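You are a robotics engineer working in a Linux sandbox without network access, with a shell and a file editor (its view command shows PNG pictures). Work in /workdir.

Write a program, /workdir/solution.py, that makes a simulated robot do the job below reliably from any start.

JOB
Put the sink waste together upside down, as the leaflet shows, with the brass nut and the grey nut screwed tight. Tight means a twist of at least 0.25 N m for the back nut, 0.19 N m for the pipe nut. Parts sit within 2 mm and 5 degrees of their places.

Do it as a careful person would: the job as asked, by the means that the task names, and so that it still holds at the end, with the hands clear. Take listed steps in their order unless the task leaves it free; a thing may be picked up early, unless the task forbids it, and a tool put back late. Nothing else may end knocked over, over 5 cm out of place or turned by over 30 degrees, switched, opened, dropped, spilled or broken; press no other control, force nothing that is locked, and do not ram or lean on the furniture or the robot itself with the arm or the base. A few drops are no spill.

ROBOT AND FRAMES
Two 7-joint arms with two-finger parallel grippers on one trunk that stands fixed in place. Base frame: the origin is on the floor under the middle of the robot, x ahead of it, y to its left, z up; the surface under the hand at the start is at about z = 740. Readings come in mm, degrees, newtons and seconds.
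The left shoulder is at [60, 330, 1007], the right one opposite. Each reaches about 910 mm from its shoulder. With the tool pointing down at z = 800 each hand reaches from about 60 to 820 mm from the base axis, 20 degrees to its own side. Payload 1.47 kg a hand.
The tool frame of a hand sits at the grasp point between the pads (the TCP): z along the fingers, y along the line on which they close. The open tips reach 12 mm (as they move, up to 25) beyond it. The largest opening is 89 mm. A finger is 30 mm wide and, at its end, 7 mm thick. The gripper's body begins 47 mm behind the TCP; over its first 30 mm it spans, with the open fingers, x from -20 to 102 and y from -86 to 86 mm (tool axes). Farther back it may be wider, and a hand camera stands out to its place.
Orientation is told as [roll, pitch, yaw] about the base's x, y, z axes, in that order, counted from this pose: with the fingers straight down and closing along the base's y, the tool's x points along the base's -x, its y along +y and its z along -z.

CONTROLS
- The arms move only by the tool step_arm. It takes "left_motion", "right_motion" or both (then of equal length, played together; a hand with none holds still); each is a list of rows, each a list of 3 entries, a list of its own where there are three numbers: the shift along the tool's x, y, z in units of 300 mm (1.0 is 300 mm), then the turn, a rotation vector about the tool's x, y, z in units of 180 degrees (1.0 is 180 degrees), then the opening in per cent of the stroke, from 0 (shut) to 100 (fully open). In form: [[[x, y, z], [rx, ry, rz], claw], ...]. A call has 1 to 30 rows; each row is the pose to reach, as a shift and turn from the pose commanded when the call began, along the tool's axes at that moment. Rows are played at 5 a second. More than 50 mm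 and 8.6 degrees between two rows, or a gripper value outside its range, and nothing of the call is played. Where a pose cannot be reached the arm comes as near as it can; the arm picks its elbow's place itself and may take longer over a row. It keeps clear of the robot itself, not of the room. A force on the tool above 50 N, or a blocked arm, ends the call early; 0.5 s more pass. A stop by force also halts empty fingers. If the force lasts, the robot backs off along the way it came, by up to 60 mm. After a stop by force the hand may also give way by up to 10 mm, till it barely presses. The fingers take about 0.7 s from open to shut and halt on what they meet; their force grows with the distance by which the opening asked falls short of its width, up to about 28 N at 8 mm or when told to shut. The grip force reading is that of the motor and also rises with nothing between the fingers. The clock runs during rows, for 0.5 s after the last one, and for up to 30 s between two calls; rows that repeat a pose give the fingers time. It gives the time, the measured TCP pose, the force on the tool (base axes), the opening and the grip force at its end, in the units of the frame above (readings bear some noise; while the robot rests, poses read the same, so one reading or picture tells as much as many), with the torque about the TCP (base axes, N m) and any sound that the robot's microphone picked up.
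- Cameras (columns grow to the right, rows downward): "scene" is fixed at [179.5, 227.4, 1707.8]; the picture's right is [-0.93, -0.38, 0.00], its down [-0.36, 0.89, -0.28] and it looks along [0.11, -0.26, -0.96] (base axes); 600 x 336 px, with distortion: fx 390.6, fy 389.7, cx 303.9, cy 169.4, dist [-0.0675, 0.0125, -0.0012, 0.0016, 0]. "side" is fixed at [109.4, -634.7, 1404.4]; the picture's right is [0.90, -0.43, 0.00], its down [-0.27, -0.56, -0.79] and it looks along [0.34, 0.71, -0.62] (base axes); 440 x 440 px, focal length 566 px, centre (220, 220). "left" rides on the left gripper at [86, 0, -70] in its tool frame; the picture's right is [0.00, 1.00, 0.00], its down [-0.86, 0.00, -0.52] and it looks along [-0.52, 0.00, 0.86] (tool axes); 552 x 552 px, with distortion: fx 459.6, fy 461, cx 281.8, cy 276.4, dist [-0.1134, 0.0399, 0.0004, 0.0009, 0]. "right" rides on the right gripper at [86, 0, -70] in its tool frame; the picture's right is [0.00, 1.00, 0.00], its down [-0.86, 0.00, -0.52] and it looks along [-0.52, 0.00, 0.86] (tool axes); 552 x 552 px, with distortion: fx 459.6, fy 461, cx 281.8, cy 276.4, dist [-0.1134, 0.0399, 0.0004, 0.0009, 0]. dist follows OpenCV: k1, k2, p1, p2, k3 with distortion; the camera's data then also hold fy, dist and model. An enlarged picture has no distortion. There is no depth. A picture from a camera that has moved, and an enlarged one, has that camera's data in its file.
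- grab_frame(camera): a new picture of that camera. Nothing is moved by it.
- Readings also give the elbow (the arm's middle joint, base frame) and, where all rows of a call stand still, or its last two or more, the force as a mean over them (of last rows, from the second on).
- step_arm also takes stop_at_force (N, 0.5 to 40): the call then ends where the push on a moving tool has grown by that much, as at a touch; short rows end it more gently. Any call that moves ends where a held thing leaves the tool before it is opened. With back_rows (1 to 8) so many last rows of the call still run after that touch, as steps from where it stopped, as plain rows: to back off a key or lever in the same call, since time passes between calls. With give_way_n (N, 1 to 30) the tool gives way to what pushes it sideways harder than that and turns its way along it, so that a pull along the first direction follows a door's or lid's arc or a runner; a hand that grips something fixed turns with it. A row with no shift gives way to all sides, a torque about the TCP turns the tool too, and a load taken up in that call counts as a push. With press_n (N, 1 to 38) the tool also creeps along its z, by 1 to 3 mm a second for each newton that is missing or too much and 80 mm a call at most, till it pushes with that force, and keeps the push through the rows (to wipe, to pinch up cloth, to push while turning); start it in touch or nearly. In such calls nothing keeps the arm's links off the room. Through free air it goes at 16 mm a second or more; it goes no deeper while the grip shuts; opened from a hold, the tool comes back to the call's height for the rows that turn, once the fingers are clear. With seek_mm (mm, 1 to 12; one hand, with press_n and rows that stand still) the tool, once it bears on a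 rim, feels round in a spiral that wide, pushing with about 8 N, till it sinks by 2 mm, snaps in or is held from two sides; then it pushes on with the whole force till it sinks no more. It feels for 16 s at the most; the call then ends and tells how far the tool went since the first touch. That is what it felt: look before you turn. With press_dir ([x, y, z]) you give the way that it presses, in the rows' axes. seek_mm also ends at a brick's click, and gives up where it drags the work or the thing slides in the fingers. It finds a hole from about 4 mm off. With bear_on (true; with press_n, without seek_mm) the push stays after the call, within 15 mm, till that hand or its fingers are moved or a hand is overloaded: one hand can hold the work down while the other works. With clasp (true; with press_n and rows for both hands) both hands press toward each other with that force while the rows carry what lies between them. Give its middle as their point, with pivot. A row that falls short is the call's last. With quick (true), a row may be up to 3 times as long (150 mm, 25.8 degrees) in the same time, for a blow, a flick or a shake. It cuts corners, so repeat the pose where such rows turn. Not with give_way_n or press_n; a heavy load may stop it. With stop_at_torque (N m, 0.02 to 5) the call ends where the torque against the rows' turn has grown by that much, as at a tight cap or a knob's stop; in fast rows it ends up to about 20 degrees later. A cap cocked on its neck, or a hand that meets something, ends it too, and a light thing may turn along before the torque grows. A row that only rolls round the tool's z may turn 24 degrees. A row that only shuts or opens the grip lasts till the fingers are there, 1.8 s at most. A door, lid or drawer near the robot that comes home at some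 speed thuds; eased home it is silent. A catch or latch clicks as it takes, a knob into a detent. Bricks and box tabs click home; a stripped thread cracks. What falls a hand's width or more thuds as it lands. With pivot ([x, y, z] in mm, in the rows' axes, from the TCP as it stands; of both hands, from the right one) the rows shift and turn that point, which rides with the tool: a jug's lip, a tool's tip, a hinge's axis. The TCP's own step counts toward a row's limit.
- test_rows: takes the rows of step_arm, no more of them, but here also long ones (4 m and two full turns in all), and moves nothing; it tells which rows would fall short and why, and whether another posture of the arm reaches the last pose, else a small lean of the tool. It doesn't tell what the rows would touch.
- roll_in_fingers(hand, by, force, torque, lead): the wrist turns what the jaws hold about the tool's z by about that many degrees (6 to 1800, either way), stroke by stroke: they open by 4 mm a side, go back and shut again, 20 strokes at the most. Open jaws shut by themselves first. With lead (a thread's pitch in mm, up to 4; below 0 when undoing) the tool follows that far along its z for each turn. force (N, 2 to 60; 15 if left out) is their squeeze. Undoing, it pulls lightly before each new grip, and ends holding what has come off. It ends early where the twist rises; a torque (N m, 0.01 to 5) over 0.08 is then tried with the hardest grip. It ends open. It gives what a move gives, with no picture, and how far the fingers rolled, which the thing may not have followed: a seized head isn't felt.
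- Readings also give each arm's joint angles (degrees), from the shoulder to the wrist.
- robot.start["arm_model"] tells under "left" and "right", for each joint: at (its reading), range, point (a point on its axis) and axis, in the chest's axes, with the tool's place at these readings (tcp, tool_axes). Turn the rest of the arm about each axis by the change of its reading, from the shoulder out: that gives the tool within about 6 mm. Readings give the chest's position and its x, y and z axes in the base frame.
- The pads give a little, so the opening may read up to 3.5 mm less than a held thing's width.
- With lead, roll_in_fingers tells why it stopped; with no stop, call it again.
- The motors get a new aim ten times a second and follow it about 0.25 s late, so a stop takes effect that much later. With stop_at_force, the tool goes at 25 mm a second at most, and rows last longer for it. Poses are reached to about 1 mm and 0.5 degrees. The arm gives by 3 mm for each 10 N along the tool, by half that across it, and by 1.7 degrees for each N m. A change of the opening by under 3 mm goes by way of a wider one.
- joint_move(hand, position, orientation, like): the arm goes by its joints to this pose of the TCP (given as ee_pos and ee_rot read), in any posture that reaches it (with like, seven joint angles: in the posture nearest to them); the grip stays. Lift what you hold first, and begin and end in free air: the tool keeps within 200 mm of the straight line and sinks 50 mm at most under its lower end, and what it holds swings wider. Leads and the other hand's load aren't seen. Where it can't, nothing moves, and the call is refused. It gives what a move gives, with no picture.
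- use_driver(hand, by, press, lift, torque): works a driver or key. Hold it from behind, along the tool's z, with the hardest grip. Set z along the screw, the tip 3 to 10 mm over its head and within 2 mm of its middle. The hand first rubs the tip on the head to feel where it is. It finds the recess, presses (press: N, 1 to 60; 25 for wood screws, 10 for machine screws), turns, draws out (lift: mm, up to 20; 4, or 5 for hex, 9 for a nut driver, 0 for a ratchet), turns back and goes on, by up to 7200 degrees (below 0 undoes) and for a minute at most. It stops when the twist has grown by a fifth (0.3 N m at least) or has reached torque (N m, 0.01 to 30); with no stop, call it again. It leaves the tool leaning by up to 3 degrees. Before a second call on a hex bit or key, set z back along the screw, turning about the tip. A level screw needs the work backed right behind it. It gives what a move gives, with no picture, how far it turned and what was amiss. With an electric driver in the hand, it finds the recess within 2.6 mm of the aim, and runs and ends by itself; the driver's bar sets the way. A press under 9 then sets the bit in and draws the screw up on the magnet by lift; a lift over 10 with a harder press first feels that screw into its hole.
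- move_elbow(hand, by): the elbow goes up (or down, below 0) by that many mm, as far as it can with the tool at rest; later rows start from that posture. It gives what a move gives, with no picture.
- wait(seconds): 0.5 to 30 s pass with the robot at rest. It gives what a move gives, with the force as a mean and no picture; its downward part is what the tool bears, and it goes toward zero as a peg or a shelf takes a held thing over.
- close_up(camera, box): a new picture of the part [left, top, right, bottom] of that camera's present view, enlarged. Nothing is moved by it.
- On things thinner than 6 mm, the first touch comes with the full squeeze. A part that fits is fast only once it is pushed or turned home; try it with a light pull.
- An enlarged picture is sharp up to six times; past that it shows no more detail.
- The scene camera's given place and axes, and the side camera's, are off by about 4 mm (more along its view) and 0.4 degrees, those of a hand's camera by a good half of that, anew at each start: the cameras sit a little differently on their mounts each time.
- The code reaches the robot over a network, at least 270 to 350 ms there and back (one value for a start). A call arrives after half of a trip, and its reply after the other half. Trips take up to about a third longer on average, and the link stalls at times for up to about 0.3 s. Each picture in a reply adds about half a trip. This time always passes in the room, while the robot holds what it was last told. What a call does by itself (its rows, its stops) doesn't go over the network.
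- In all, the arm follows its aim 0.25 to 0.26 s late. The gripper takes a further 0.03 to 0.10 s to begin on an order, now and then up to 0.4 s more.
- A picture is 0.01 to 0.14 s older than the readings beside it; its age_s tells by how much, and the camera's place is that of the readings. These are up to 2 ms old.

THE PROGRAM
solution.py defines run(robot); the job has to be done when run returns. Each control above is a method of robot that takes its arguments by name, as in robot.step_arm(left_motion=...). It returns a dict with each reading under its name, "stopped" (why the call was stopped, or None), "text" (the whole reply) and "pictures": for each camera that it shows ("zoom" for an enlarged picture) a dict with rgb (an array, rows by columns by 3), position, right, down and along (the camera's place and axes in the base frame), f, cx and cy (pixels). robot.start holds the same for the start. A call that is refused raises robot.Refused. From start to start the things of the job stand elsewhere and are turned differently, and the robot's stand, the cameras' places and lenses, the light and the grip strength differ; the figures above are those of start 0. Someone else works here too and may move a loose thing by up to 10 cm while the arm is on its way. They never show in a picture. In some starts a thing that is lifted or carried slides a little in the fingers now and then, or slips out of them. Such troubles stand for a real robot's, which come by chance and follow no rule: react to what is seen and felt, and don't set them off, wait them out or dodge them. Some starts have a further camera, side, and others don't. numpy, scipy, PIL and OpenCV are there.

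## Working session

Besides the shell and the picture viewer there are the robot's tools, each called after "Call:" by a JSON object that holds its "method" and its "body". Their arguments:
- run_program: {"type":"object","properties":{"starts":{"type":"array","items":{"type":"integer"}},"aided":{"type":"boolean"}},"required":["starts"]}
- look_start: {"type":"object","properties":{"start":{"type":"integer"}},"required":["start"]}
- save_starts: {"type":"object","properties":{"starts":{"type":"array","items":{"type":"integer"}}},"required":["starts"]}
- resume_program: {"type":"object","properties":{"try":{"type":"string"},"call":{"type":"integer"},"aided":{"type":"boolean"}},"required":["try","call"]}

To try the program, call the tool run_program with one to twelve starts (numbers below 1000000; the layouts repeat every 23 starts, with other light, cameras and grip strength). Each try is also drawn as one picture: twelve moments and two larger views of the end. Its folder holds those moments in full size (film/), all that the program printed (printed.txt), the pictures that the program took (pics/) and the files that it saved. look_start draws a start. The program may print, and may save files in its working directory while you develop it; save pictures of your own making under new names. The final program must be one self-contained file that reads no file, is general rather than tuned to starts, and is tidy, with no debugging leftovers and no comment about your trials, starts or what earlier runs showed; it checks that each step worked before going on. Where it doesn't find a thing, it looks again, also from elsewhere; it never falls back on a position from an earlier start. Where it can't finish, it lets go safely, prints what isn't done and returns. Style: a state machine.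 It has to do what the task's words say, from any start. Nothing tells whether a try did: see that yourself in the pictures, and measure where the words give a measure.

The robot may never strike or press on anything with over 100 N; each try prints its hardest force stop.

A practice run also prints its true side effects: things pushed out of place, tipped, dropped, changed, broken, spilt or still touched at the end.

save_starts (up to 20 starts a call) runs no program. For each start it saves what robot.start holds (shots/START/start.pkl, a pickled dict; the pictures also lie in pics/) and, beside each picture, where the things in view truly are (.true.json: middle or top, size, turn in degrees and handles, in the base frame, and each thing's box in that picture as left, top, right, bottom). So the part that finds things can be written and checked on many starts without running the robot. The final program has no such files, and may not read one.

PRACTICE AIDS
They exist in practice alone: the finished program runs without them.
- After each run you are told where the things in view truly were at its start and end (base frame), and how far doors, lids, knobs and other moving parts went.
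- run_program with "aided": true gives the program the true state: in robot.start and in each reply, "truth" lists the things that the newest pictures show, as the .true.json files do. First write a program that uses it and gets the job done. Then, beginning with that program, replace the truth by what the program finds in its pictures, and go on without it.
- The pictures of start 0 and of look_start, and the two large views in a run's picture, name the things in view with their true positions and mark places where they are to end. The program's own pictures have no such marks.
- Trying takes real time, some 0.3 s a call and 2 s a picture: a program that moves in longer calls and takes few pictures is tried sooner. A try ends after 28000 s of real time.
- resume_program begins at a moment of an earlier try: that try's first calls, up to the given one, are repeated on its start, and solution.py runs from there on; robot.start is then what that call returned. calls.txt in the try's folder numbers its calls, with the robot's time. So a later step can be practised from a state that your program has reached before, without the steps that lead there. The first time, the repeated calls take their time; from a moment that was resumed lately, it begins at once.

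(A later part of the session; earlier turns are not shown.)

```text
Setback: there is no way to turn the back nut
STATE give_up back nut t745.0 cpu153
STATE recover back nut t745.0 cpu153
      r step_4 t747.7 [575.0, -128.3, 908.4] [0.1, 0.0, -30.0] F [-0.19, -0.2, -0.12] T [0.0, 0.0, 0.0] g 88.7 0.1 q [17, 18, 4, 102, -1, 58, -127]   
      r joint0 t750.5 [299.7, -519.7, 1079.8] [-0.2, 0.1, 179.9] F [0.4, -0.6, 0.4] T [0.01, 0.04, 0.03] g 88.7 0.0 q [-37, -33, 0, 128, 0, 84, -37]   
Not done: the collar seal is not on; the tail pipe is not on; the pipe nut is not on; the trap nut is not on; the cone seal is not on; the back nut is not tight; the pipe nut is not tight









































END t 750.5 stack 4 tight 0

start 78: the program ran to its end; ended at 842 s after 331 calls; force stops 0; side effects: none; picture: runs/027_start78/film.png
truly, at the start (base frame, mm): rubber washer middle [430.0, 175.0, 758.0], turned -90.0 degrees; fibre washer middle [335.0, 175.0, 758.0], turned -90.0 degrees; collar seal middle [302.0, 83.0, 755.0], turned 29.0 degrees; tail pipe middle [364.0, -143.0, 795.0], turned 138.0 degrees; trap nut middle [454.0, -222.0, 758.0], turned 103.0 degrees; cone seal middle [364.0, -210.0, 755.0], turned 5.0 degrees; back nut middle [293.0, -47.0, 755.0], turned 93.0 degrees; pipe nut middle [275.0, -171.0, 760.0], turned -117.0 degrees; sink waste middle [380.0, -10.0, 771.0], turned -90.0 degrees; parts board middle [380.0, -10.0, 748.0], turned -90.0 degrees; linen tray middle [480.0, -390.0, 763.0], turned -90.0 degrees; teal cloth middle [383.0, 334.0, 758.0]; leaflet middle [675.0, -12.0, 873.0], turned -103.0 degrees; orange towel middle [624.0, 346.0, 760.0]; divider middle [390.0, -550.0, 774.0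], turned 0.0 degrees
truly, at the end (base frame, mm): rubber washer middle [420.0, 5.0, 753.0], turned 76.0 degrees; fibre washer middle [420.0, 5.0, 758.0], turned 90.0 degrees; collar seal middle [419.0, 5.0, 794.0], turned -45.0 degrees; tail pipe middle [420.0, 5.0, 843.0], turned 83.0 degrees; trap nut middle [420.0, 4.0, 819.0], turned 162.0 degrees; cone seal middle [420.0, 4.0, 820.0], turned 4.0 degrees; back nut middle [419.0, 5.0, 767.0], turned -62.0 degrees; pipe nut middle [419.0, 5.0, 796.0], turned -122.0 degrees; divider middle [390.0, -550.0, 774.0], turned 0.0 degrees; divider middle [390.0, -595.0, 774.0], turned 0.0 degrees; divider middle [390.0, -640.0, 774.0], turned 0.0 degrees; slotted block middle [390.0, -595.0, 749.0], turned 0.0 degrees; teal cloth middle [383.0, 334.0, 758.0]; linen tray middle [480.0, -390.0, 763.0], turned -90.0 degrees
2, 0.3] T [-0.02, 0.0, 0.0] g 41.8 28.4 q [47, 5, -5, 115, 0, 58, -18]   
    SEE v73 cone seal 0.82 [421.6   2.4 917.6] tilt 0.7 err [-0.4 -0.6 -0.4] tilt 1
    SEE v73 tail pipe 0.71 [419.7   4.3 843.4] tilt 0.6 err [-0.3 -0.7  0.4] tilt 0
STATE insert cone seal t802.9 cpu120
      l step_4 t805.2 [418.5, 5.1, 921.3] [0.7, 0.5, 120.2] F [-0.1, -0.8, -0.1] T [0.03, 0.01, 0.01] g 41.8 27.6 q [47, 5, -5, 118, 1, 55, -18]   
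      l step_28 t811.7 [420.7, 5.6, 857.4] [0.7, 0.5, 120.2] F [-0.6, -0.4, 0.9] T [-0.04, 0.06, -0.01] g 41.8 27.7 q [46, 11, -4, 122, 2, 46, -19]   _force=7.00
      l step_3 t813.3 [420.7, 5.6, 857.4] [0.7, 0.5, 120.2] F [-0.09, -0.09, -0.01] T [0.0, -0.02, 0.0] g 57.4 0.1 q [46, 11, -4, 122, 2, 46, -19]   
STATE check cone seal t813.3 cpu121
      l step_10 t816.7 [436.7, -23.4, 943.9] [-0.1, 0.0, 120.2] F [0.2, -0.31, -0.05] T [-0.01, -0.01, 0.01] g 88.4 0.0 q [46, 10, -3, 108, 0, 61, -17]   
    SEE v74 cone seal 0.88 [420.3   4.1 821. ] tilt 0.5 err [ 0.3 -0.9  1. ] tilt 0
STATE shake_down cone seal t816.7 cpu121
      l step_10 t823.8 [421.3, -36.0, 890.7] [-0.2, -30.1, 89.9] F [0.17, 0.06, 0.03] T [0.01, 0.03, -0.03] g 68.4 0.0 q [56, 32, -4, 85, -15, 86, -33]   
    SEE v75 tail pipe 0.77 [419.6   4.5 843.3] tilt 0.0 err [-0.4 -0.5  0.3] tilt 0
      l step_6 t826.4 [418.4, -5.6, 876.2] [0.3, -30.0, 90.1] F [0.1, -0.6, 0.1] T [0.03, 0.0, -0.02] g 68.4 0.1 q [55, 28, -4, 94, -16, 82, -33]   
      l step_10 t829.2 [419.9, -3.2, 841.2] [0.0, -30.1, 90.0] F [-0.4, -0.1, 0.3] T [0.0, -0.02, 0.01] g 68.4 0.1 q [54, 30, -4, 97, -16, 77, -32]   _force=6.00
      l step_12 t832.9 [419.4, -3.1, 839.1] [0.0, -30.0, 90.0] F [0.05, -0.27, 0.85] T [0.03, 0.01, -0.02] g 69.3 0.1 q [54, 30, -3, 97, -17, 76, -31]   
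STATE check cone seal t832.9 cpu124
      l step_14 t836.9 [435.7, -24.0, 947.6] [0.0, 0.0, 120.1] F [-0.43, 0.18, -0.01] T [0.02, -0.04, -0.03] g 88.9 0.1 q [48, 9, -5, 108, 1, 62, -17]   
    SEE v76 cone seal 0.91 [420.6   3.4 821.4] tilt 0.5 err [ 0.6 -0.6  1.4] tilt 0
STATE finish cone seal t836.9 cpu125
      l step_3 t839.2 [436.0, -24.2, 957.1] [0.0, 0.0, 120.1] F [-0.38, -0.17, 0.35] T [-0.01, 0.04, 0.0] g 88.9 0.1 q [48, 9, -5, 107, 0, 63, -17]   
      l joint0 t842.1 [299.6, 520.1, 1080.3] [0.1, 0.0, 179.8] F [0.0, -0.1, -0.7] T [-0.03, 0.02, -0.03] g 88.9 0.1 q [-37, -33, 0, 128, 0, 84, -38]   
The sink waste is put together, and both nuts are tight.









































END t 842.1 stack 9 tight 2

start 80: the program ran to its end; ended at 1002 s after 401 calls; force stops 0; side effects: none; picture: runs/027_start80/film.png
truly, at the start (base frame, mm): rubber washer middle [480.0, 225.0, 758.0], turned -90.0 degrees; fibre washer middle [385.0, 225.0, 758.0], turned -90.0 degrees; collar seal middle [306.0, 12.0, 747.0], turned -159.0 degrees; tail pipe middle [424.0, -131.0, 795.0], turned -29.0 degrees; trap nut middle [289.0, -93.0, 750.0], turned -171.0 degrees; cone seal middle [534.0, -167.0, 754.0], turned -173.0 degrees; back nut middle [475.0, 137.0, 755.0], turned -90.0 degrees; pipe nut middle [357.0, 143.0, 761.0], turned -13.0 degrees; sink waste middle [430.0, 40.0, 771.0], turned -90.0 degrees; teal cloth middle [433.0, 384.0, 758.0]; parts board middle [430.0, 40.0, 748.0], turned -90.0 degrees; leaflet middle [717.0, 24.0, 873.0], turned -84.0 degrees; linen tray middle [530.0, -340.0, 763.0], turned -90.0 degrees; orange towel middle [674.0, 396.0, 760.0]
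truly, at the end (base frame, mm): rubber washer middle [525.0, 82.0, 753.0], turned 163.0 degrees; fibre washer middle [525.0, 81.0, 758.0], turned 116.0 degrees; collar seal middle [525.0, 81.0, 794.0], turned 71.0 degrees; tail pipe middle [525.0, 81.0, 843.0], turned -91.0 degrees; trap nut middle [525.0, 81.0, 819.0], turned -171.0 degrees; cone seal middle [525.0, 81.0, 820.0], turned -131.0 degrees; back nut middle [525.0, 81.0, 767.0], turned 157.0 degrees; pipe nut middle [525.0, 81.0, 796.0], turned -156.0 degrees; sink waste middle [525.0, 81.0, 771.0], turned 164.0 degrees; leaflet middle [717.0, 24.0, 873.0], turned -84.0 degrees; parts board middle [433.0, 41.0, 748.0], turned -90.0 degrees; teal cloth middle [433.0, 384.0, 758.0]; orange towel middle [674.0, 396.0, 760.0]; linen tray middle [530.0, -340.0, 763.0], turned -90.0 degrees
, -179.8] F [0.5, 0.1, -0.1] T [-0.01, 0.01, -0.01] g 57.7 0.0 q [16, 30, 0, 107, 3, 53, 14]   _force=6.00
      r step_3 t961.5 [539.9, -165.5, 775.0] [0.0, -11.5, -179.5] F [-0.02, 0.06, 0.24] T [-0.01, 0.0, -0.02] g 41.4 23.2 q [16, 30, 0, 107, 3, 53, 14]   
STATE align cone seal t961.5 cpu137
      r step_17 t966.3 [522.7, 79.3, 938.7] [0.4, 9.9, -134.5] F [-0.5, 0.0, -0.1] T [0.03, 0.0, 0.03] g 41.4 23.5 q [30, 23, 13, 94, -6, 52, 0]   
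    SEE v94 cone seal 0.89 [526.3  82.3 918.8] tilt 1.8 err [0.3 0.3 0.8] tilt 2
    SEE v94 tail pipe 0.82 [525.3  80.7 844.2] tilt 0.2 err [ 0.3 -0.3  1.2] tilt 0
STATE insert cone seal t966.3 cpu138
      r step_4 t968.7 [521.7, 77.0, 922.0] [0.0, 8.4, -134.6] F [0.8, 0.0, -0.9] T [-0.03, 0.0, 0.05] g 41.4 22.1 q [30, 24, 13, 95, -6, 52, 0]   
      r step_27 t975.1 [521.5, 77.7, 860.3] [-0.1, 8.0, -134.6] F [-0.5, -0.1, 0.0] T [0.02, 0.0, 0.01] g 41.4 22.4 q [30, 29, 12, 98, -7, 45, 0]   _force=7.00
      r step_3 t976.7 [521.6, 77.7, 860.5] [-0.1, 8.0, -134.6] F [-0.2, 0.01, 0.13] T [-0.01, -0.04, -0.01] g 57.1 0.0 q [30, 29, 12, 98, -7, 45, 0]   
STATE check cone seal t976.7 cpu138
      r step_14 t980.7 [558.6, 80.8, 947.0] [0.1, 0.2, -179.7] F [-0.01, 0.07, 0.14] T [0.03, -0.01, 0.02] g 88.8 0.1 q [36, 37, 5, 68, -3, 74, 41]   
    SEE v95 cone seal 0.92 [525.5  80.6 822.2] tilt 0.2 err [1.5 0.6 2.2] tilt 0
STATE shake_down cone seal t980.7 cpu138
      r step_11 t988.5 [555.7, 52.4, 891.3] [0.1, -29.9, 134.9] F [-0.06, -0.16, -0.02] T [-0.01, 0.02, -0.03] g 68.8 0.0 q [23, 42, 6, 72, 24, 76, 65]   
    SEE v96 tail pipe 0.86 [524.7  80.6 844. ] tilt 0.0 err [-0.3 -0.4  1. ] tilt 0
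      r step_6 t991.2 [529.2, 74.8, 876.9] [0.1, -29.9, 134.9] F [0.1, 0.0, -0.3] T [0.0, 0.02, -0.01] g 68.8 0.1 q [25, 40, 7, 78, 25, 71, 66]   
      r step_10 t994.0 [531.3, 73.5, 841.2] [0.0, -30.4, 135.0] F [-0.3, 0.0, -0.1] T [0.01, 0.05, 0.01] g 68.8 0.1 q [25, 42, 7, 79, 26, 68, 64]   _force=6.00
      r step_12 t997.7 [531.3, 74.5, 840.5] [-0.1, -30.4, 135.0] F [0.33, 0.19, -0.02] T [0.04, 0.02, 0.0] g 69.3 0.0 q [25, 43, 7, 79, 26, 67, 64]   
STATE check cone seal t997.7 cpu142
      r step_12 t1001.8 [554.5, 64.2, 946.5] [0.0, -0.2, 149.9] F [0.24, -0.18, 0.08] T [-0.02, 0.0, 0.01] g 88.8 0.0 q [38, 33, 0, 73, 0, 72, 68]   
    SEE v97 cone seal 0.92 [525.6  80.6 822.2] tilt 0.7 err [ 0.6 -0.4  2.2] tilt 0
STATE finish cone seal t1001.8 cpu142
TIME CAP









































END t 1001.8 stack 9 tight 2

start 81: the program ran to its end; ended at 880 s after 335 calls; force stops 0; side effects: none; picture: runs/027_start81/film.png
truly, at the start (base frame, mm): rubber washer middle [430.0, 175.0, 758.0], turned -90.0 degrees; fibre washer middle [335.0, 175.0, 758.0], turned -90.0 degrees; collar seal middle [330.0, 90.0, 755.0], turned -90.0 degrees; tail pipe middle [346.0, -192.0, 795.0], turned 81.0 degrees; trap nut middle [466.0, -28.0, 758.0], turned -58.0 degrees; cone seal middle [290.0, 20.0, 755.0], turned 100.0 degrees; back nut middle [425.0, 87.0, 755.0], turned -90.0 degrees; pipe nut middle [269.0, -214.0, 759.0], turned 145.0 degrees; sink waste middle [380.0, -10.0, 771.0], turned -90.0 degrees; teal cloth middle [383.0, 334.0, 758.0]; leaflet middle [664.0, -2.0, 873.0], turned -86.0 degrees; parts board middle [380.0, -10.0, 748.0], turned -90.0 degrees; orange towel middle [624.0, 346.0, 760.0]; linen tray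 middle [480.0, -390.0, 763.0], turned -90.0 degrees
truly, at the end (base frame, mm): rubber washer middle [421.0, 13.0, 753.0], turned 108.0 degrees; fibre washer middle [421.0, 13.0, 758.0], turned 108.0 degrees; collar seal middle [419.0, 13.0, 794.0], turned -146.0 degrees; tail pipe middle [419.0, 14.0, 843.0], turned 22.0 degrees; trap nut middle [420.0, 14.0, 819.0], turned -56.0 degrees; cone seal middle [420.0, 14.0, 820.0], turned 137.0 degrees; back nut middle [420.0, 13.0, 767.0], turned 148.0 degrees; pipe nut middle [420.0, 13.0, 796.0], turned 127.0 degrees; divider middle [390.0, -550.0, 774.0], turned 0.0 degrees; divider middle [390.0, -595.0, 774.0], turned 0.0 degrees; divider middle [390.0, -640.0, 774.0], turned 0.0 degrees; slotted block middle [390.0, -595.0, 749.0], turned 0.0 degrees; teal cloth middle [383.0, 334.0, 758.0]; linen tray middle [480.0, -390.0, 763.0], turned -90.0 degrees
0.2, 149.8] F [0.3, 0.3, 0.4] T [0.01, -0.01, 0.04] g 41.8 27.3 q [36, 0, 5, 118, 0, 61, 11]   
    SEE v85 cone seal 0.90 [405.7  19.1 938.8] tilt 0.4 err [-0.3 -0.9 -0.2] tilt 0
    SEE v85 tail pipe 0.77 [419.1  12.5 842.7] tilt 0.3 err [-0.9 -0.5 -0.3] tilt 0
STATE insert cone seal t839.6 cpu147
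      l step_7 t842.6 [418.8, 13.3, 920.8] [0.0, 0.6, 150.2] F [-0.1, -0.3, -0.4] T [0.01, 0.02, -0.03] g 41.8 27.8 q [35, 4, 5, 120, 0, 55, 12]   
      l step_28 t849.1 [420.2, 13.9, 856.9] [0.5, 0.6, 149.7] F [0.2, -0.6, -1.1] T [-0.05, 0.02, 0.02] g 41.8 27.1 q [40, 9, 0, 124, 0, 44, 10]   _force=7.00
      l step_3 t850.8 [420.2, 14.0, 856.9] [0.5, 0.6, 149.7] F [-0.08, 0.21, 0.01] T [-0.01, 0.04, -0.02] g 57.1 0.0 q [40, 9, 0, 124, 0, 44, 10]   
STATE check cone seal t850.8 cpu147
      l step_10 t854.2 [447.5, -4.1, 945.6] [0.0, 0.0, 149.7] F [-0.02, -0.1, -0.06] T [0.0, -0.03, 0.01] g 88.7 0.0 q [39, 9, 0, 109, 0, 61, 10]   
    SEE v86 cone seal 0.90 [419.9  13.5 820.4] tilt 0.4 err [-0.1 -0.5  0.4] tilt 0
STATE shake_down cone seal t854.2 cpu147
      l step_10 t861.5 [461.3, 13.4, 891.2] [0.1, -30.1, 179.7] F [0.01, -0.1, 0.13] T [-0.02, -0.02, 0.02] g 68.8 0.0 q [32, 33, -1, 83, 15, 89, 26]   
    SEE v87 tail pipe 0.67 [419.2  13.  842.8] tilt 0.0 err [-0.8  0.  -0.2] tilt 0
      l step_6 t864.2 [427.0, 12.1, 875.1] [-0.5, -30.0, -179.5] F [-0.2, 1.2, 0.1] T [-0.01, -0.01, -0.01] g 68.8 0.1 q [34, 28, -1, 93, 16, 84, 27]   
      l step_9 t866.9 [428.1, 13.6, 841.5] [0.4, -29.7, -179.9] F [-0.6, 0.1, 2.5] T [-0.02, -0.05, 0.05] g 68.8 0.1 q [33, 30, 0, 96, 16, 79, 26]   _force=6.00
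      l step_12 t870.9 [427.5, 14.3, 839.5] [0.3, -29.9, 179.7] F [0.16, -0.02, 0.88] T [0.04, 0.01, 0.0] g 68.8 0.2 q [33, 30, 0, 96, 16, 79, 25]   
STATE check cone seal t870.9 cpu150
      l step_13 t874.9 [448.7, -3.3, 945.6] [0.0, 0.2, 149.9] F [0.11, 0.07, 0.38] T [0.01, 0.03, -0.01] g 89.0 0.0 q [38, 9, 2, 109, 0, 61, 10]   
    SEE v88 cone seal 0.95 [419.6  13.  820.4] tilt 0.4 err [-0.4 -1.   0.4] tilt 0
STATE finish cone seal t874.9 cpu151
      l step_3 t877.2 [447.5, -3.4, 956.3] [0.0, 0.2, 149.9] F [0.19, 0.11, 0.11] T [-0.02, 0.02, -0.02] g 89.0 0.0 q [38, 8, 2, 108, 0, 62, 10]   
      l joint0 t880.0 [299.4, 520.1, 1079.7] [0.0, 0.0, 179.9] F [-0.5, 0.1, -0.1] T [-0.06, 0.01, -0.01] g 89.0 0.1 q [-37, -33, 0, 128, 0, 84, -38]   
The sink waste is put together, and both nuts are tight.









































END t 880.0 stack 9 tight 2

start 83: the program ran to its end; ended at 961 s after 355 calls; force stops 0; side effects: none; picture: runs/027_start83/film.png
truly, at the start (base frame, mm): rubber washer middle [480.0, 225.0, 758.0], turned -90.0 degrees; fibre washer middle [385.0, 225.0, 758.0], turned -90.0 degrees; collar seal middle [289.0, 62.0, 747.0], turned -91.0 degrees; tail pipe middle [284.0, -12.0, 787.0], turned 87.0 degrees; trap nut middle [499.0, -102.0, 758.0], turned 69.0 degrees; cone seal middle [292.0, -119.0, 747.0], turned 86.0 degrees; back nut middle [475.0, 137.0, 755.0], turned -90.0 degrees; pipe nut middle [404.0, -47.0, 761.0], turned -64.0 degrees; teal cloth middle [433.0, 384.0, 758.0]; sink waste middle [430.0, 40.0, 771.0], turned -90.0 degrees; parts board middle [430.0, 40.0, 748.0], turned -90.0 degrees; linen tray middle [530.0, -340.0, 763.0], turned -90.0 degrees
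truly, at the end (base frame, mm): rubber washer middle [455.0, 55.0, 753.0], turned 158.0 degrees; fibre washer middle [455.0, 55.0, 758.0], turned 158.0 degrees; collar seal middle [456.0, 55.0, 794.0], turned -94.0 degrees; tail pipe middle [456.0, 55.0, 843.0], turned -18.0 degrees; trap nut middle [456.0, 55.0, 819.0], turned 83.0 degrees; cone seal middle [456.0, 55.0, 820.0], turned 98.0 degrees; back nut middle [456.0, 55.0, 767.0], turned -172.0 degrees; pipe nut middle [456.0, 55.0, 796.0], turned -95.0 degrees; divider middle [440.0, -500.0, 774.0], turned 0.0 degrees; divider middle [440.0, -545.0, 774.0], turned 0.0 degrees; divider middle [440.0, -590.0, 774.0], turned 0.0 degrees; slotted block middle [440.0, -545.0, 749.0], turned 0.0 degrees; teal cloth middle [433.0, 384.0, 758.0]; linen tray middle [530.0, -340.0, 763.0], turned -90.0 degrees
, 0.0, 164.7] F [0.22, -0.1, 0.05] T [0.0, -0.01, 0.0] g 41.6 20.6 q [43, 4, -8, 116, 0, 58, 18]   
    SEE v94 cone seal 0.89 [455.7  55.  918.3] tilt 0.5 err [0.7 1.  0.3] tilt 0
    SEE v94 tail pipe 0.85 [456.7  56.2 843.8] tilt 0.2 err [0.7 1.2 0.8] tilt 0
STATE insert cone seal t920.2 cpu142
      l step_4 t922.7 [459.7, 55.4, 922.0] [0.0, 0.4, 164.7] F [-0.9, -0.6, 0.6] T [0.01, -0.01, 0.03] g 41.6 20.6 q [43, 5, -8, 118, 0, 55, 18]   
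      l step_29 t929.4 [457.0, 54.8, 857.7] [-0.5, 0.3, 164.7] F [-0.1, 0.2, 0.5] T [0.02, -0.02, 0.0] g 41.6 20.7 q [42, 10, -7, 123, 1, 46, 18]   _force=7.00
      l step_3 t931.2 [457.1, 54.7, 857.9] [-0.5, 0.3, 164.7] F [-0.01, 0.03, -0.25] T [0.03, 0.03, 0.02] g 57.6 0.0 q [42, 10, -7, 123, 1, 46, 18]   
STATE check cone seal t931.2 cpu142
      l step_10 t934.7 [491.6, 55.2, 946.9] [0.1, 0.1, -179.9] F [0.19, 0.03, 0.33] T [0.04, -0.02, -0.02] g 88.4 0.0 q [41, 8, -9, 109, 1, 61, 31]   
    SEE v95 cone seal 0.91 [458.   55.7 821.8] tilt 0.7 err [2.  0.7 1.8] tilt 0
STATE shake_down cone seal t934.7 cpu142
      l step_9 t942.1 [499.4, 65.2, 891.9] [0.0, -30.2, -164.8] F [0.11, -0.12, 0.18] T [-0.04, -0.01, 0.0] g 68.5 0.1 q [32, 32, -12, 86, 23, 88, 29]   
    SEE v96 tail pipe 0.85 [456.8  55.9 843.4] tilt 0.0 err [0.8 0.9 0.4] tilt 0
      l step_6 t944.9 [464.3, 58.8, 875.1] [0.1, -29.8, -165.4] F [-0.7, 0.3, -0.5] T [0.01, 0.01, 0.0] g 68.5 0.2 q [34, 27, -11, 96, 23, 82, 29]   
      l step_9 t947.6 [466.0, 58.0, 841.9] [0.0, -30.2, -164.8] F [-0.4, 0.3, 0.2] T [0.02, -0.04, -0.01] g 68.5 0.1 q [34, 30, -11, 97, 24, 78, 28]   _force=6.00
      l step_12 t951.3 [465.9, 57.9, 841.1] [0.0, -30.3, -164.8] F [-0.08, -0.03, 0.49] T [0.02, -0.01, 0.01] g 68.9 0.1 q [34, 30, -11, 97, 24, 78, 28]   
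STATE check cone seal t951.3 cpu146
      l step_15 t955.6 [487.1, 38.9, 947.4] [0.0, -0.2, 150.0] F [0.22, 0.13, 0.27] T [0.0, -0.01, -0.02] g 88.4 0.1 q [40, 10, -6, 107, 1, 62, 3]   
    SEE v97 cone seal 0.92 [457.1  55.1 821.6] tilt 0.4 err [1.1 0.1 1.6] tilt 0
STATE finish cone seal t955.6 cpu146
      l step_3 t958.0 [487.9, 38.5, 957.4] [0.0, -0.1, 150.0] F [-0.02, 0.27, 0.24] T [-0.02, 0.01, 0.03] g 88.4 0.0 q [40, 9, -6, 106, 1, 63, 3]   
      l joint0 t960.9 [299.2, 520.0, 1080.1] [0.0, 0.0, 179.9] F [0.5, -0.2, -0.6] T [0.01, 0.02, 0.0] g 88.7 0.1 q [-37, -33, 0, 128, 0, 84, -38]   
The sink waste is put together, and both nuts are tight.









































END t 960.9 stack 9 tight 2

start 85: the program ran to its end; ended at 845 s after 365 calls; force stops 0; side effects: none; picture: runs/027_start85/film.png
truly, at the start (base frame, mm): rubber washer middle [480.0, 175.0, 758.0], turned -90.0 degrees; fibre washer middle [385.0, 175.0, 758.0], turned -90.0 degrees; collar seal middle [543.0, -109.0, 752.0], turned -134.0 degrees; tail pipe middle [338.0, -220.0, 795.0], turned 149.0 degrees; trap nut middle [509.0, -204.0, 758.0], turned 83.0 degrees; cone seal middle [295.0, -45.0, 747.0], turned 9.0 degrees; back nut middle [475.0, 87.0, 755.0], turned -90.0 degrees; pipe nut middle [337.0, -123.0, 761.0], turned 28.0 degrees; sink waste middle [430.0, -10.0, 771.0], turned -90.0 degrees; parts board middle [430.0, -10.0, 748.0], turned -90.0 degrees; leaflet middle [726.0, -37.0, 873.0], turned -97.0 degrees; linen tray middle [530.0, -390.0, 763.0], turned -90.0 degrees; teal cloth middle [433.0, 334.0, 758.0]
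truly, at the end (base frame, mm): rubber washer middle [582.0, 32.0, 745.0], turned -43.0 degrees; fibre washer middle [581.0, 32.0, 750.0], turned -89.0 degrees; collar seal middle [544.0, -108.0, 752.0], turned -138.0 degrees; tail pipe middle [339.0, -218.0, 795.0], turned 149.0 degrees; trap nut middle [510.0, -202.0, 758.0], turned 83.0 degrees; cone seal middle [295.0, -45.0, 747.0], turned 9.0 degrees; back nut middle [581.0, 31.0, 759.0], turned -64.0 degrees; pipe nut middle [338.0, -121.0, 761.0], turned 28.0 degrees; divider middle [440.0, -550.0, 774.0], turned 0.0 degrees; divider middle [440.0, -595.0, 774.0], turned 0.0 degrees; divider middle [440.0, -640.0, 774.0], turned 0.0 degrees; slotted block middle [440.0, -595.0, 749.0], turned 0.0 degrees; teal cloth middle [433.0, 334.0, 758.0]; linen tray middle [530.0, -390.0, 763.0], turned -90.0 degrees
.4, -115.5] F [-0.9, -0.3, 2.4] T [-0.02, -0.01, -0.02] g 61.8 26.8 q [38, 40, -5, 89, 4, 49, -32] STOP4 TORQUE  torque=0.10
      r step_10 t823.4 [568.3, 23.4, 784.9] [0.1, -0.1, -89.8] F [-2.4, -1.4, 11.8] T [-0.03, 0.15, -0.02] g 61.8 27.9 q [34, 40, 0, 89, 0, 49, -55]   
STATE tighten back nut t823.4 cpu183
    REL start back nut (-57.0, [568.0, 24.0, 763.0]) -34.0 rel 23.0
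      r step_19 t826.3 [572.9, 26.3, 775.9] [0.1, 0.4, -94.2] F [-0.5, -0.1, 1.1] T [-0.02, -0.09, -0.04] g 60.9 26.4 q [34, 42, 0, 88, 0, 48, -51] STOP8 TORQUE  ress_n=34.00 torque=0.33
    REL factor 1.3 reached True back nut (-60.0, [573.0, 27.0, 759.0]) -37.0 rel 23.0
      r step_11 t829.1 [579.7, 29.7, 775.7] [0.1, 0.9, -98.0] F [-1.5, -1.4, 3.2] T [-0.03, 0.28, 0.06] g 60.9 27.0 q [34, 43, 0, 86, 1, 49, -48] STOP8 TORQUE  ress_n=34.00 torque=0.40
      r step_2 t831.1 [580.3, 30.0, 776.2] [0.2, 1.1, -98.0] F [-0.3, 0.5, 1.1] T [-0.01, -0.04, 0.01] g 60.9 26.4 q [34, 43, 0, 86, 1, 49, -48]   
    REL factor 1.6 reached True back nut (-64.0, [580.0, 31.0, 760.0]) -41.0 rel 23.0
      r step_3 t833.9 [580.4, 30.2, 776.6] [0.2, 1.1, -98.0] F [0.07, -0.09, -0.32] T [-0.02, 0.0, 0.02] g 77.5 0.0 q [34, 43, 0, 86, 1, 49, -48]   
STATE check back nut t833.9 cpu183
      r step_16 t838.4 [555.9, 29.8, 870.4] [0.0, 0.0, -30.0] F [-0.29, -0.05, 0.09] T [0.01, -0.03, 0.01] g 88.8 0.0 q [25, 33, 13, 87, -8, 59, -108]   
STATE check_nut back nut t838.4 cpu183
    SEE v113 back nut 0.00 None None 
    SEE v113 back nut 0.26 [574.9  26.7 768.1] tilt 0.0 err [-6.1 -4.3  9.1] tilt 0
    SEE v113 back nut 0.24 [572.3  31.4 765.8] tilt 0.0 err [-8.7  0.4  6.8] tilt 0
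    SEE v113 back nut 0.00 None None 
    SEE v113 back nut 0.00 None None 
    SEE v113 back nut 0.00 None None 
    SEE v113 back nut 0.00 None None 
Setback: the back nut is not to be seen on the stack
STATE give_up back nut t838.4 cpu185
STATE recover back nut t838.4 cpu185
      r step_4 t842.4 [555.7, 29.0, 910.1] [0.0, 0.0, -30.0] F [-0.5, -0.32, 0.17] T [0.01, 0.01, -0.01] g 88.8 0.1 q [24, 31, 14, 84, -8, 65, -109]   
      r joint0 t845.0 [299.3, -520.2, 1080.2] [-0.2, 0.0, 179.8] F [-1.3, 0.4, -0.7] T [-0.04, 0.02, -0.01] g 88.8 0.0 q [-37, -33, 0, 128, 0, 85, -37]   
Not done: the collar seal is not on; the tail pipe is not on; the pipe nut is not on; the trap nut is not on; the cone seal is not on; the back nut is not tight; the pipe nut is not tight









































END t 845.0 stack 4 tight 0

start 86: the program ran to its end; ended at 868 s after 373 calls; force stops 0; side effects: none; picture: runs/027_start86/film.png
truly, at the start (base frame, mm): rubber washer middle [430.0, 275.0, 758.0], turned -90.0 degrees; fibre washer middle [335.0, 275.0, 758.0], turned -90.0 degrees; collar seal middle [462.0, 91.0, 755.0], turned -134.0 degrees; tail pipe middle [259.0, -82.0, 787.0], turned 167.0 degrees; trap nut middle [359.0, 2.0, 758.0], turned 26.0 degrees; cone seal middle [401.0, -126.0, 755.0], turned 136.0 degrees; back nut middle [425.0, 187.0, 755.0], turned -90.0 degrees; pipe nut middle [242.0, 104.0, 753.0], turned 80.0 degrees; teal cloth middle [383.0, 434.0, 758.0]; leaflet middle [635.0, 70.0, 873.0], turned -86.0 degrees; orange towel middle [624.0, 446.0, 760.0]; sink waste middle [380.0, 90.0, 771.0], turned -90.0 degrees; parts board middle [380.0, 90.0, 748.0], turned -90.0 degrees; linen tray middle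 [480.0, -290.0, 763.0], turned -90.0 degrees
truly, at the end (base frame, mm): rubber washer middle [509.0, 182.0, 750.0], turned 72.0 degrees; fibre washer middle [510.0, 183.0, 754.0], turned -36.0 degrees; collar seal middle [466.0, 90.0, 755.0], turned -130.0 degrees; tail pipe middle [259.0, -82.0, 787.0], turned 167.0 degrees; trap nut middle [360.0, 5.0, 758.0], turned 26.0 degrees; cone seal middle [402.0, -123.0, 755.0], turned 136.0 degrees; back nut middle [511.0, 182.0, 764.0], turned -26.0 degrees; pipe nut middle [242.0, 104.0, 753.0], turned 80.0 degrees; divider middle [390.0, -540.0, 774.0], turned 0.0 degrees; divider middle [390.0, -495.0, 774.0], turned 0.0 degrees; divider middle [390.0, -450.0, 774.0], turned 0.0 degrees; teal cloth middle [383.0, 434.0, 758.0]; slotted block middle [390.0, -495.0, 749.0], turned 0.0 degrees; linen tray middle [480.0, -290.0, 763.0], turned -90.0 degrees
ack nut 0.00 None None 
    SEE v103 back nut 0.00 None None 
    SEE v103 back nut 0.00 None None 
    SEE v103 back nut 0.00 None None 
Setback: the back nut is not to be seen on the stack
STATE recover back nut t842.6 cpu167
STATE find_stack back nut t842.6 cpu167
      r step_4 t847.1 [494.3, 178.1, 909.0] [0.2, 0.1, -59.8] F [-0.17, -0.33, 0.21] T [-0.02, -0.02, -0.03] g 88.4 0.0 q [55, 44, -10, 62, 7, 73, -74]   
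      r joint0 t850.2 [521.1, 198.8, 973.1] [0.0, 30.8, -150.2] F [-0.5, -0.3, 0.1] T [-0.01, -0.02, 0.04] g 88.4 0.1 q [50, 26, 0, 91, -19, 34, 34]   
    SEE v105 back nut 0.00 None None 
    SEE v105 back nut 0.00 None None 
    SEE v105 back nut 0.25 [504.2 175.9 761.9] tilt 0.0 err [-6.8 -6.1 -2.1] tilt 7
    SEE v105 back nut 0.00 None None 
    SEE v105 back nut 0.00 None None 
    SEE v105 back nut 0.00 None None 
    SEE v105 back nut 0.00 None None 
    SEE v106 back nut 0.62 [511.8 181.9 768.6] tilt 0.0 err [ 0.8 -0.1  4.6] tilt 7
STATE check back nut t850.2 cpu170
      r step_15 t858.7 [518.7, 171.1, 867.9] [0.0, -0.2, 119.9] F [0.2, 0.5, 0.3] T [0.0, -0.01, -0.02] g 88.4 0.1 q [52, 49, -7, 61, 6, 69, 104]   
STATE check_nut back nut t858.7 cpu170
    SEE v107 back nut 0.57 [512.4 180.9 765.1] tilt 0.0 err [ 1.4 -1.1  1.1] tilt 7
    SEE v107 back nut 0.28 [517.8 183.1 762.4] tilt 0.0 err [ 6.8  1.1 -1.6] tilt 7
    SEE v107 back nut 0.41 [514.7 186.1 763.8] tilt 0.0 err [ 3.7  4.1 -0.2] tilt 7
    SEE v107 back nut 0.14 [507.2 188.9 760.5] tilt 0.0 err [-3.8  6.9 -3.5] tilt 7
    SEE v107 back nut 0.23 [504.3 183.  765.9] tilt 0.0 err [-6.7  1.   1.9] tilt 7
    SEE v107 back nut 0.32 [509.1 178.9 771.3] tilt 0.0 err [-1.9 -3.1  7.3] tilt 7
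    SEE v107 back nut 0.49 [514.3 179.1 770.3] tilt 0.0 err [ 3.3 -2.9  6.3] tilt 7
STATE reach_nut back nut t858.7 cpu173
Setback: there is no way to turn the back nut
STATE give_up back nut t858.7 cpu173
STATE recover back nut t858.7 cpu173
      r step_5 t863.6 [517.4, 171.4, 937.6] [0.0, -0.2, 120.0] F [0.12, -0.18, 0.2] T [0.01, 0.0, 0.0] g 88.4 0.0 q [51, 47, -7, 51, 6, 80, 105]   
      r joint0 t867.5 [299.6, -519.7, 1079.8] [-0.1, 0.1, -179.9] F [-0.7, -0.2, 0.3] T [0.0, -0.02, 0.02] g 88.4 0.0 q [-37, -33, 0, 128, 0, 84, -38]   
Not done: the collar seal is not on; the tail pipe is not on; the pipe nut is not on; the trap nut is not on; the cone seal is not on; the back nut is not tight; the pipe nut is not tight









































END t 867.5 stack 4 tight 0

start 87: the program ran to its end; ended at 1002 s after 387 calls; force stops 0; side effects: none; picture: runs/027_start87/film.png
truly, at the start (base frame, mm): rubber washer middle [580.0, 125.0, 758.0], turned -90.0 degrees; fibre washer middle [485.0, 125.0, 758.0], turned -90.0 degrees; collar seal middle [396.0, 38.0, 747.0], turned 103.0 degrees; tail pipe middle [614.0, -220.0, 795.0], turned 0.0 degrees; trap nut middle [626.0, -86.0, 758.0], turned -144.0 degrees; cone seal middle [419.0, -157.0, 752.0], turned -165.0 degrees; back nut middle [575.0, 37.0, 755.0], turned -90.0 degrees; pipe nut middle [514.0, -239.0, 761.0], turned 107.0 degrees; sink waste middle [530.0, -60.0, 771.0], turned -90.0 degrees; parts board middle [530.0, -60.0, 748.0], turned -90.0 degrees; teal cloth middle [533.0, 284.0, 758.0]; leaflet middle [827.0, -101.0, 873.0], turned -88.0 degrees; linen tray middle [630.0, -440.0, 763.0], turned -90.0 degrees
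truly, at the end (base frame, mm): rubber washer middle [564.0, -114.0, 753.0], turned 22.0 degrees; fibre washer middle [564.0, -114.0, 758.0], turned 6.0 degrees; collar seal middle [565.0, -115.0, 794.0], turned 95.0 degrees; tail pipe middle [565.0, -115.0, 843.0], turned -130.0 degrees; trap nut middle [565.0, -115.0, 819.0], turned -143.0 degrees; cone seal middle [419.0, -157.0, 752.0], turned -166.0 degrees; back nut middle [564.0, -115.0, 767.0], turned 32.0 degrees; pipe nut middle [564.0, -115.0, 796.0], turned 51.0 degrees; sink waste middle [564.0, -115.0, 771.0], turned 51.0 degrees; parts board middle [532.0, -60.0, 748.0], turned -90.0 degrees; linen tray middle [630.0, -440.0, 763.0], turned -90.0 degrees; divider middle [540.0, -600.0, 774.0], turned 0.0 degrees; leaflet middle [827.0, -101.0, 873.0], turned -88.0 degrees; divider middle [540.0, -645.0, 774.0], turned 0.0 degrees; divider middle [540.0, -690.0, 774.0], turned 0.0 degrees; slotted block middle [540.0, -645.0, 749.0], turned 0.0 degrees
 [20, 51, 4, 70, -4, 68, -4]   
STATE align trap nut t962.1 cpu151
      r step_11 t965.5 [557.0, -117.7, 961.9] [0.0, -10.2, -150.0] F [-0.3, 0.1, 0.0] T [-0.03, -0.02, 0.02] g 53.1 21.6 q [19, 22, 5, 86, -3, 80, -4]   
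    SEE v105 trap nut 0.78 [ 552.6 -119.5  940. ] tilt 0.1 err [0.6 0.5 1. ] tilt 0
    SEE v105 tail pipe 0.85 [ 565.6 -113.8  844.2] tilt 0.1 err [0.6 0.2 1.2] tilt 0
STATE insert trap nut t965.5 cpu152
      r step_6 t968.4 [569.5, -112.6, 928.1] [0.0, -10.2, -150.0] F [0.5, -0.5, -0.1] T [0.01, 0.0, 0.02] g 53.1 21.7 q [19, 26, 5, 86, -3, 77, -4]   
      r step_30 t975.3 [569.4, -112.1, 855.2] [0.0, -10.2, -150.0] F [-0.6, -0.2, 0.4] T [0.01, 0.0, 0.0] g 53.1 21.7 q [19, 30, 5, 92, -4, 67, -4]   _force=7.00
      r step_4 t976.9 [569.4, -112.9, 848.5] [-0.1, -10.1, -150.0] F [0.5, 0.3, 0.3] T [0.03, -0.03, -0.02] g 53.1 21.3 q [19, 30, 5, 93, -4, 66, -4]   _force=7.00
      r step_3 t978.6 [569.4, -113.0, 848.2] [-0.1, -10.1, -150.0] F [0.27, 0.2, -0.16] T [-0.02, 0.0, 0.0] g 68.3 0.0 q [19, 30, 5, 93, -4, 66, -4]   
STATE check trap nut t978.6 cpu152
      r step_10 t981.9 [594.8, -96.0, 945.3] [-0.1, -0.1, -150.1] F [0.18, -0.1, 0.25] T [0.02, 0.03, -0.02] g 88.9 0.1 q [18, 23, 6, 90, -2, 66, -4]   
    SEE v106 trap nut 0.81 [ 565.9 -114.8  821.6] tilt 0.4 err [0.9 0.2 2.6] tilt 0
STATE approach cone seal t981.9 cpu153
      r step_3 t987.0 [595.6, -96.3, 955.5] [-0.1, -0.1, -150.1] F [0.26, -0.16, -0.26] T [-0.02, -0.02, -0.02] g 88.9 0.1 q [18, 22, 6, 88, -2, 68, -4]   
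      r joint0 t989.1 [298.8, -520.2, 1079.9] [0.2, 0.3, -179.9] F [-1.4, 0.2, -0.2] T [-0.04, 0.01, -0.01] g 88.9 0.0 q [-37, -33, -1, 129, 0, 84, -38]   
      l joint0 t992.1 [416.4, -157.7, 966.7] [0.3, -5.0, -0.8] F [-0.4, -0.6, -0.1] T [-0.01, -0.02, 0.04] g 88.9 0.0 q [56, 24, 0, 85, -4, 67, -124]   
      l step_5 t994.1 [416.6, -156.5, 917.9] [0.0, -4.9, -0.7] F [0.0, 0.3, 0.0] T [-0.01, 0.01, 0.0] g 58.0 0.1 q [55, 25, 0, 91, -4, 60, -123]   
      l step_5 t999.5 [417.3, -157.0, 809.2] [0.0, -4.9, -0.7] F [-0.6, -0.3, -0.6] T [0.03, -0.05, -0.04] g 58.0 0.0 q [55, 34, -1, 97, -4, 45, -122]   _force=10.00
    SEE v107 cone seal 0.87 [ 418.4 -156.6  752. ] tilt 14.5 err [-0.6  0.4 -0. ] tilt 14
STATE grasp cone seal t999.5 cpu156
      l step_4 t1001.9 [417.0, -157.2, 795.1] [0.1, -4.5, -0.7] F [0.3, 0.2, 0.0] T [0.01, -0.03, 0.02] g 58.0 0.0 q [55, 35, 0, 97, -4, 44, -122]   
TIME CAP









































END t 1001.9 stack 8 tight 2

start 89: the program ran to its end; ended at 887 s after 333 calls; force stops 0; side effects: none; picture: runs/027_start89/film.png
truly, at the start (base frame, mm): rubber washer middle [580.0, 125.0, 758.0], turned -90.0 degrees; fibre washer middle [485.0, 125.0, 758.0], turned -90.0 degrees; collar seal middle [447.0, -120.0, 755.0], turned -140.0 degrees; tail pipe middle [607.0, -228.0, 795.0], turned -126.0 degrees; trap nut middle [638.0, -41.0, 756.0], turned -5.0 degrees; cone seal middle [388.0, -186.0, 747.0], turned 176.0 degrees; back nut middle [575.0, 37.0, 755.0], turned -90.0 degrees; pipe nut middle [433.0, -30.0, 761.0], turned -153.0 degrees; sink waste middle [530.0, -60.0, 771.0], turned -90.0 degrees; parts board middle [530.0, -60.0, 748.0], turned -90.0 degrees; teal cloth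 middle [533.0, 284.0, 758.0]; linen tray middle [630.0, -440.0, 763.0], turned -90.0 degrees; leaflet middle [828.0, -67.0, 873.0], turned -93.0 degrees; divider middle [540.0, -600.0, 774.0], turned 0.0 degrees; orange towel middle [774.0, 296.0, 760.0]
truly, at the end (base frame, mm): rubber washer middle [544.0, -79.0, 753.0], turned 122.0 degrees; fibre washer middle [544.0, -79.0, 758.0], turned 167.0 degrees; collar seal middle [545.0, -78.0, 794.0], turned 152.0 degrees; tail pipe middle [545.0, -79.0, 843.0], turned 136.0 degrees; trap nut middle [545.0, -78.0, 819.0], turned -37.0 degrees; cone seal middle [545.0, -79.0, 820.0], turned -167.0 degrees; back nut middle [545.0, -79.0, 767.0], turned 134.0 degrees; pipe nut middle [545.0, -79.0, 796.0], turned 133.0 degrees; divider middle [540.0, -600.0, 774.0], turned 0.0 degrees; divider middle [540.0, -645.0, 774.0], turned 0.0 degrees; divider middle [540.0, -690.0, 774.0], turned 0.0 degrees; slotted block middle [540.0, -645.0, 749.0], turned 0.0 degrees
2, -0.3] T [0.02, 0.02, -0.06] g 40.8 27.4 q [42, 35, -3, 73, 1, 72, 38]   
    SEE v85 cone seal 0.87 [546.7 -79.7 916.8] tilt 0.5 err [ 0.7 -0.7 -0.2] tilt 0
    SEE v85 tail pipe 0.85 [545.7 -78.8 843.4] tilt 0.1 err [0.7 0.2 0.4] tilt 0
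STATE insert cone seal t845.5 cpu123
      l step_4 t848.0 [545.0, -78.5, 921.9] [-0.7, 0.4, 179.7] F [-0.1, -0.5, -0.6] T [0.01, -0.03, 0.02] g 40.8 27.9 q [42, 34, -3, 75, 1, 69, 39]   
      l step_29 t854.7 [544.6, -78.9, 856.3] [-0.7, 0.4, 179.7] F [-0.9, -0.3, 0.5] T [-0.02, 0.02, 0.02] g 40.8 27.9 q [44, 38, -5, 81, 2, 60, 38]   _force=7.00
      l step_3 t856.4 [544.7, -78.8, 856.3] [-0.2, 0.4, 179.7] F [0.15, 0.03, 0.02] T [0.02, 0.01, -0.02] g 58.1 0.1 q [43, 38, -4, 81, 3, 60, 38]   
STATE check cone seal t856.4 cpu123
      l step_12 t860.2 [574.0, -62.0, 946.3] [0.0, 0.1, -150.0] F [0.05, 0.37, -0.1] T [0.02, -0.01, -0.03] g 88.9 0.0 q [43, 37, -10, 67, 6, 74, 64]   
    SEE v86 cone seal 0.89 [545.7 -78.5 821.1] tilt 0.4 err [0.7 0.5 1.1] tilt 0
STATE shake_down cone seal t860.2 cpu123
      l step_10 t867.7 [566.0, -43.3, 891.0] [0.1, -30.1, -120.1] F [-0.04, -0.07, -0.08] T [0.02, 0.02, -0.02] g 68.8 0.0 q [29, 36, -4, 82, 35, 68, 70]   
    SEE v87 tail pipe 0.86 [545.  -78.6 843.4] tilt 0.0 err [-0.   0.4  0.4] tilt 0
      l step_6 t870.5 [550.3, -71.2, 875.9] [0.2, -30.1, -120.1] F [-0.1, 1.3, -0.4] T [0.04, 0.01, 0.0] g 68.8 0.0 q [32, 37, -3, 83, 36, 64, 72]   
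      l step_9 t873.2 [548.3, -71.3, 841.5] [-0.3, -29.9, -119.7] F [0.5, 0.3, 0.6] T [0.04, -0.01, -0.02] g 68.8 0.1 q [32, 39, -2, 85, 36, 61, 70]   _force=6.00
      l step_12 t876.9 [548.6, -71.1, 840.8] [-0.1, -29.9, -119.8] F [0.06, -0.24, 0.31] T [0.01, -0.02, -0.01] g 69.0 0.1 q [32, 39, -2, 85, 36, 60, 70]   
STATE check cone seal t876.9 cpu127
      l step_11 t880.7 [561.1, -49.1, 946.4] [-0.1, 0.0, -119.9] F [-0.2, 0.25, 0.0] T [-0.01, 0.01, -0.04] g 88.7 0.0 q [46, 33, -13, 75, 7, 72, 92]   
    SEE v88 cone seal 0.90 [545.6 -78.1 821.4] tilt 0.7 err [0.6 0.9 1.4] tilt 0
STATE finish cone seal t880.7 cpu127
      l step_3 t883.2 [560.6, -49.1, 956.2] [-0.1, 0.0, -119.9] F [0.2, 0.02, 0.12] T [-0.02, 0.02, 0.02] g 88.7 0.1 q [46, 33, -13, 73, 7, 73, 93]   
      l joint0 t886.8 [299.4, 520.0, 1080.0] [0.2, 0.3, 179.9] F [0.0, -0.2, -0.3] T [0.01, -0.03, 0.01] g 88.7 0.0 q [-37, -33, -1, 128, 0, 84, -38]   
The sink waste is put together, and both nuts are tight.









































END t 886.8 stack 9 tight 2

start 91: the program ran to its end; ended at 837 s after 326 calls; force stops 0; side effects: none; picture: runs/027_start91/film.png
truly, at the start (base frame, mm): rubber washer middle [480.0, 225.0, 758.0], turned -90.0 degrees; fibre washer middle [385.0, 225.0, 758.0], turned -90.0 degrees; collar seal middle [546.0, 116.0, 748.0], turned 95.0 degrees; tail pipe middle [278.0, 18.0, 758.0], turned 95.0 degrees; trap nut middle [454.0, -175.0, 758.0], turned -107.0 degrees; cone seal middle [529.0, 11.0, 755.0], turned 77.0 degrees; back nut middle [320.0, 107.0, 754.0], turned 168.0 degrees; pipe nut middle [346.0, -137.0, 761.0], turned -31.0 degrees; teal cloth middle [433.0, 384.0, 758.0]; sink waste middle [430.0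, 40.0, 771.0], turned -90.0 degrees; orange towel middle [674.0, 396.0, 760.0]; parts board middle [430.0, 40.0, 748.0], turned -90.0 degrees; leaflet middle [704.0, 30.0, 873.0], turned -97.0 degrees
truly, at the end (base frame, mm): rubber washer middle [449.0, 50.0, 753.0], turned 119.0 degrees; fibre washer middle [448.0, 50.0, 758.0], turned 73.0 degrees; collar seal middle [449.0, 49.0, 794.0], turned 9.0 degrees; tail pipe middle [449.0, 50.0, 843.0], turned 83.0 degrees; trap nut middle [449.0, 50.0, 819.0], turned -64.0 degrees; cone seal middle [449.0, 50.0, 820.0], turned 79.0 degrees; back nut middle [448.0, 49.0, 767.0], turned -39.0 degrees; pipe nut middle [448.0, 49.0, 796.0], turned -75.0 degrees; divider middle [440.0, -500.0, 774.0], turned 0.0 degrees; divider middle [440.0, -545.0, 774.0], turned 0.0 degrees; divider middle [440.0, -590.0, 774.0], turned 0.0 degrees; slotted block middle [440.0, -545.0, 749.0], turned 0.0 degrees; teal cloth middle [433.0, 384.0, 758.0]; linen tray middle [530.0, -340.0, 763.0], turned -90.0 degrees
1, -0.02] g 41.6 27.5 q [44, 14, 0, 103, 0, 61, -75]   
    SEE v65 cone seal 0.84 [447.   49.3 917.8] tilt 1.4 err [ 0.   0.3 -0.2] tilt 1
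    SEE v65 tail pipe 0.86 [447.3  48.9 843.7] tilt 0.3 err [-0.7 -0.1  0.7] tilt 0
STATE insert cone seal t798.4 cpu120
      r step_4 t800.7 [446.0, 47.2, 920.6] [1.9, -0.6, -60.4] F [-0.6, 0.3, -0.4] T [0.04, -0.01, -0.03] g 41.6 27.8 q [45, 14, 0, 107, -1, 56, -74]   
      r step_28 t807.2 [447.1, 49.9, 858.3] [1.6, 0.1, -60.4] F [0.9, -0.7, 0.2] T [-0.01, -0.03, -0.01] g 41.6 27.7 q [46, 19, -2, 110, 0, 48, -75]   _force=7.00
      r step_3 t808.8 [447.2, 49.9, 858.4] [1.6, 0.1, -60.4] F [-0.11, -0.19, 0.03] T [0.01, -0.01, -0.03] g 57.6 0.0 q [46, 19, -2, 110, 0, 48, -75]   
STATE check cone seal t808.8 cpu120
      r step_10 t812.1 [429.7, 77.8, 946.3] [0.0, 0.0, -60.0] F [0.12, 0.14, 0.27] T [0.01, 0.01, 0.01] g 88.5 0.0 q [48, 16, 0, 99, 0, 64, -72]   
    SEE v66 cone seal 0.90 [447.7  48.8 821.3] tilt 0.3 err [-0.3 -0.2  1.3] tilt 0
STATE shake_down cone seal t812.1 cpu120
      r step_8 t819.0 [425.8, 83.8, 892.0] [0.2, -30.1, -60.4] F [-0.22, 0.07, -0.26] T [0.01, -0.01, -0.03] g 68.2 0.2 q [61, 30, -3, 89, -25, 76, -51]   
    SEE v67 tail pipe 0.84 [447.7  48.9 843.9] tilt 0.0 err [-0.3 -0.1  0.9] tilt 0
      r step_6 t821.6 [443.7, 55.7, 876.4] [-0.3, -29.9, -59.7] F [0.2, 0.1, -0.3] T [0.04, -0.02, 0.01] g 68.2 0.0 q [59, 29, -4, 94, -26, 72, -53]   
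      r step_10 t824.5 [446.3, 55.3, 842.5] [0.3, -30.0, -60.2] F [0.9, -0.3, 1.0] T [0.0, -0.04, -0.03] g 68.2 0.1 q [58, 31, -4, 95, -27, 68, -51] STOP10 TOUCH  _force=6.00
      r step_12 t828.4 [446.5, 55.7, 842.3] [0.3, -30.0, -60.3] F [-0.55, -0.51, 2.12] T [0.02, -0.02, -0.01] g 68.2 0.0 q [58, 32, -4, 95, -27, 68, -51]   
STATE check cone seal t828.4 cpu123
      r step_11 t831.8 [430.4, 76.6, 945.8] [0.0, 0.2, -59.9] F [-0.2, 0.14, 0.13] T [-0.01, 0.02, -0.02] g 88.7 0.1 q [45, 16, 2, 99, 0, 63, -72]   
    SEE v68 cone seal 0.83 [449.5  49.5 820.9] tilt 0.8 err [ 0.5 -0.5  0.9] tilt 0
STATE finish cone seal t831.8 cpu124
      r step_3 t834.1 [430.1, 77.1, 956.5] [0.0, 0.1, -60.0] F [-0.44, -0.29, 0.35] T [-0.02, 0.02, 0.01] g 88.7 0.1 q [45, 15, 2, 98, 0, 65, -71]   
      r joint0 t836.7 [298.8, -520.2, 1079.9] [-0.1, 0.3, -179.9] F [0.0, 0.2, -0.2] T [-0.02, -0.01, 0.03] g 88.7 0.0 q [-37, -33, 0, 128, 0, 84, -38]   
The sink waste is put together, and both nuts are tight.









































END t 836.7 stack 9 tight 2
```

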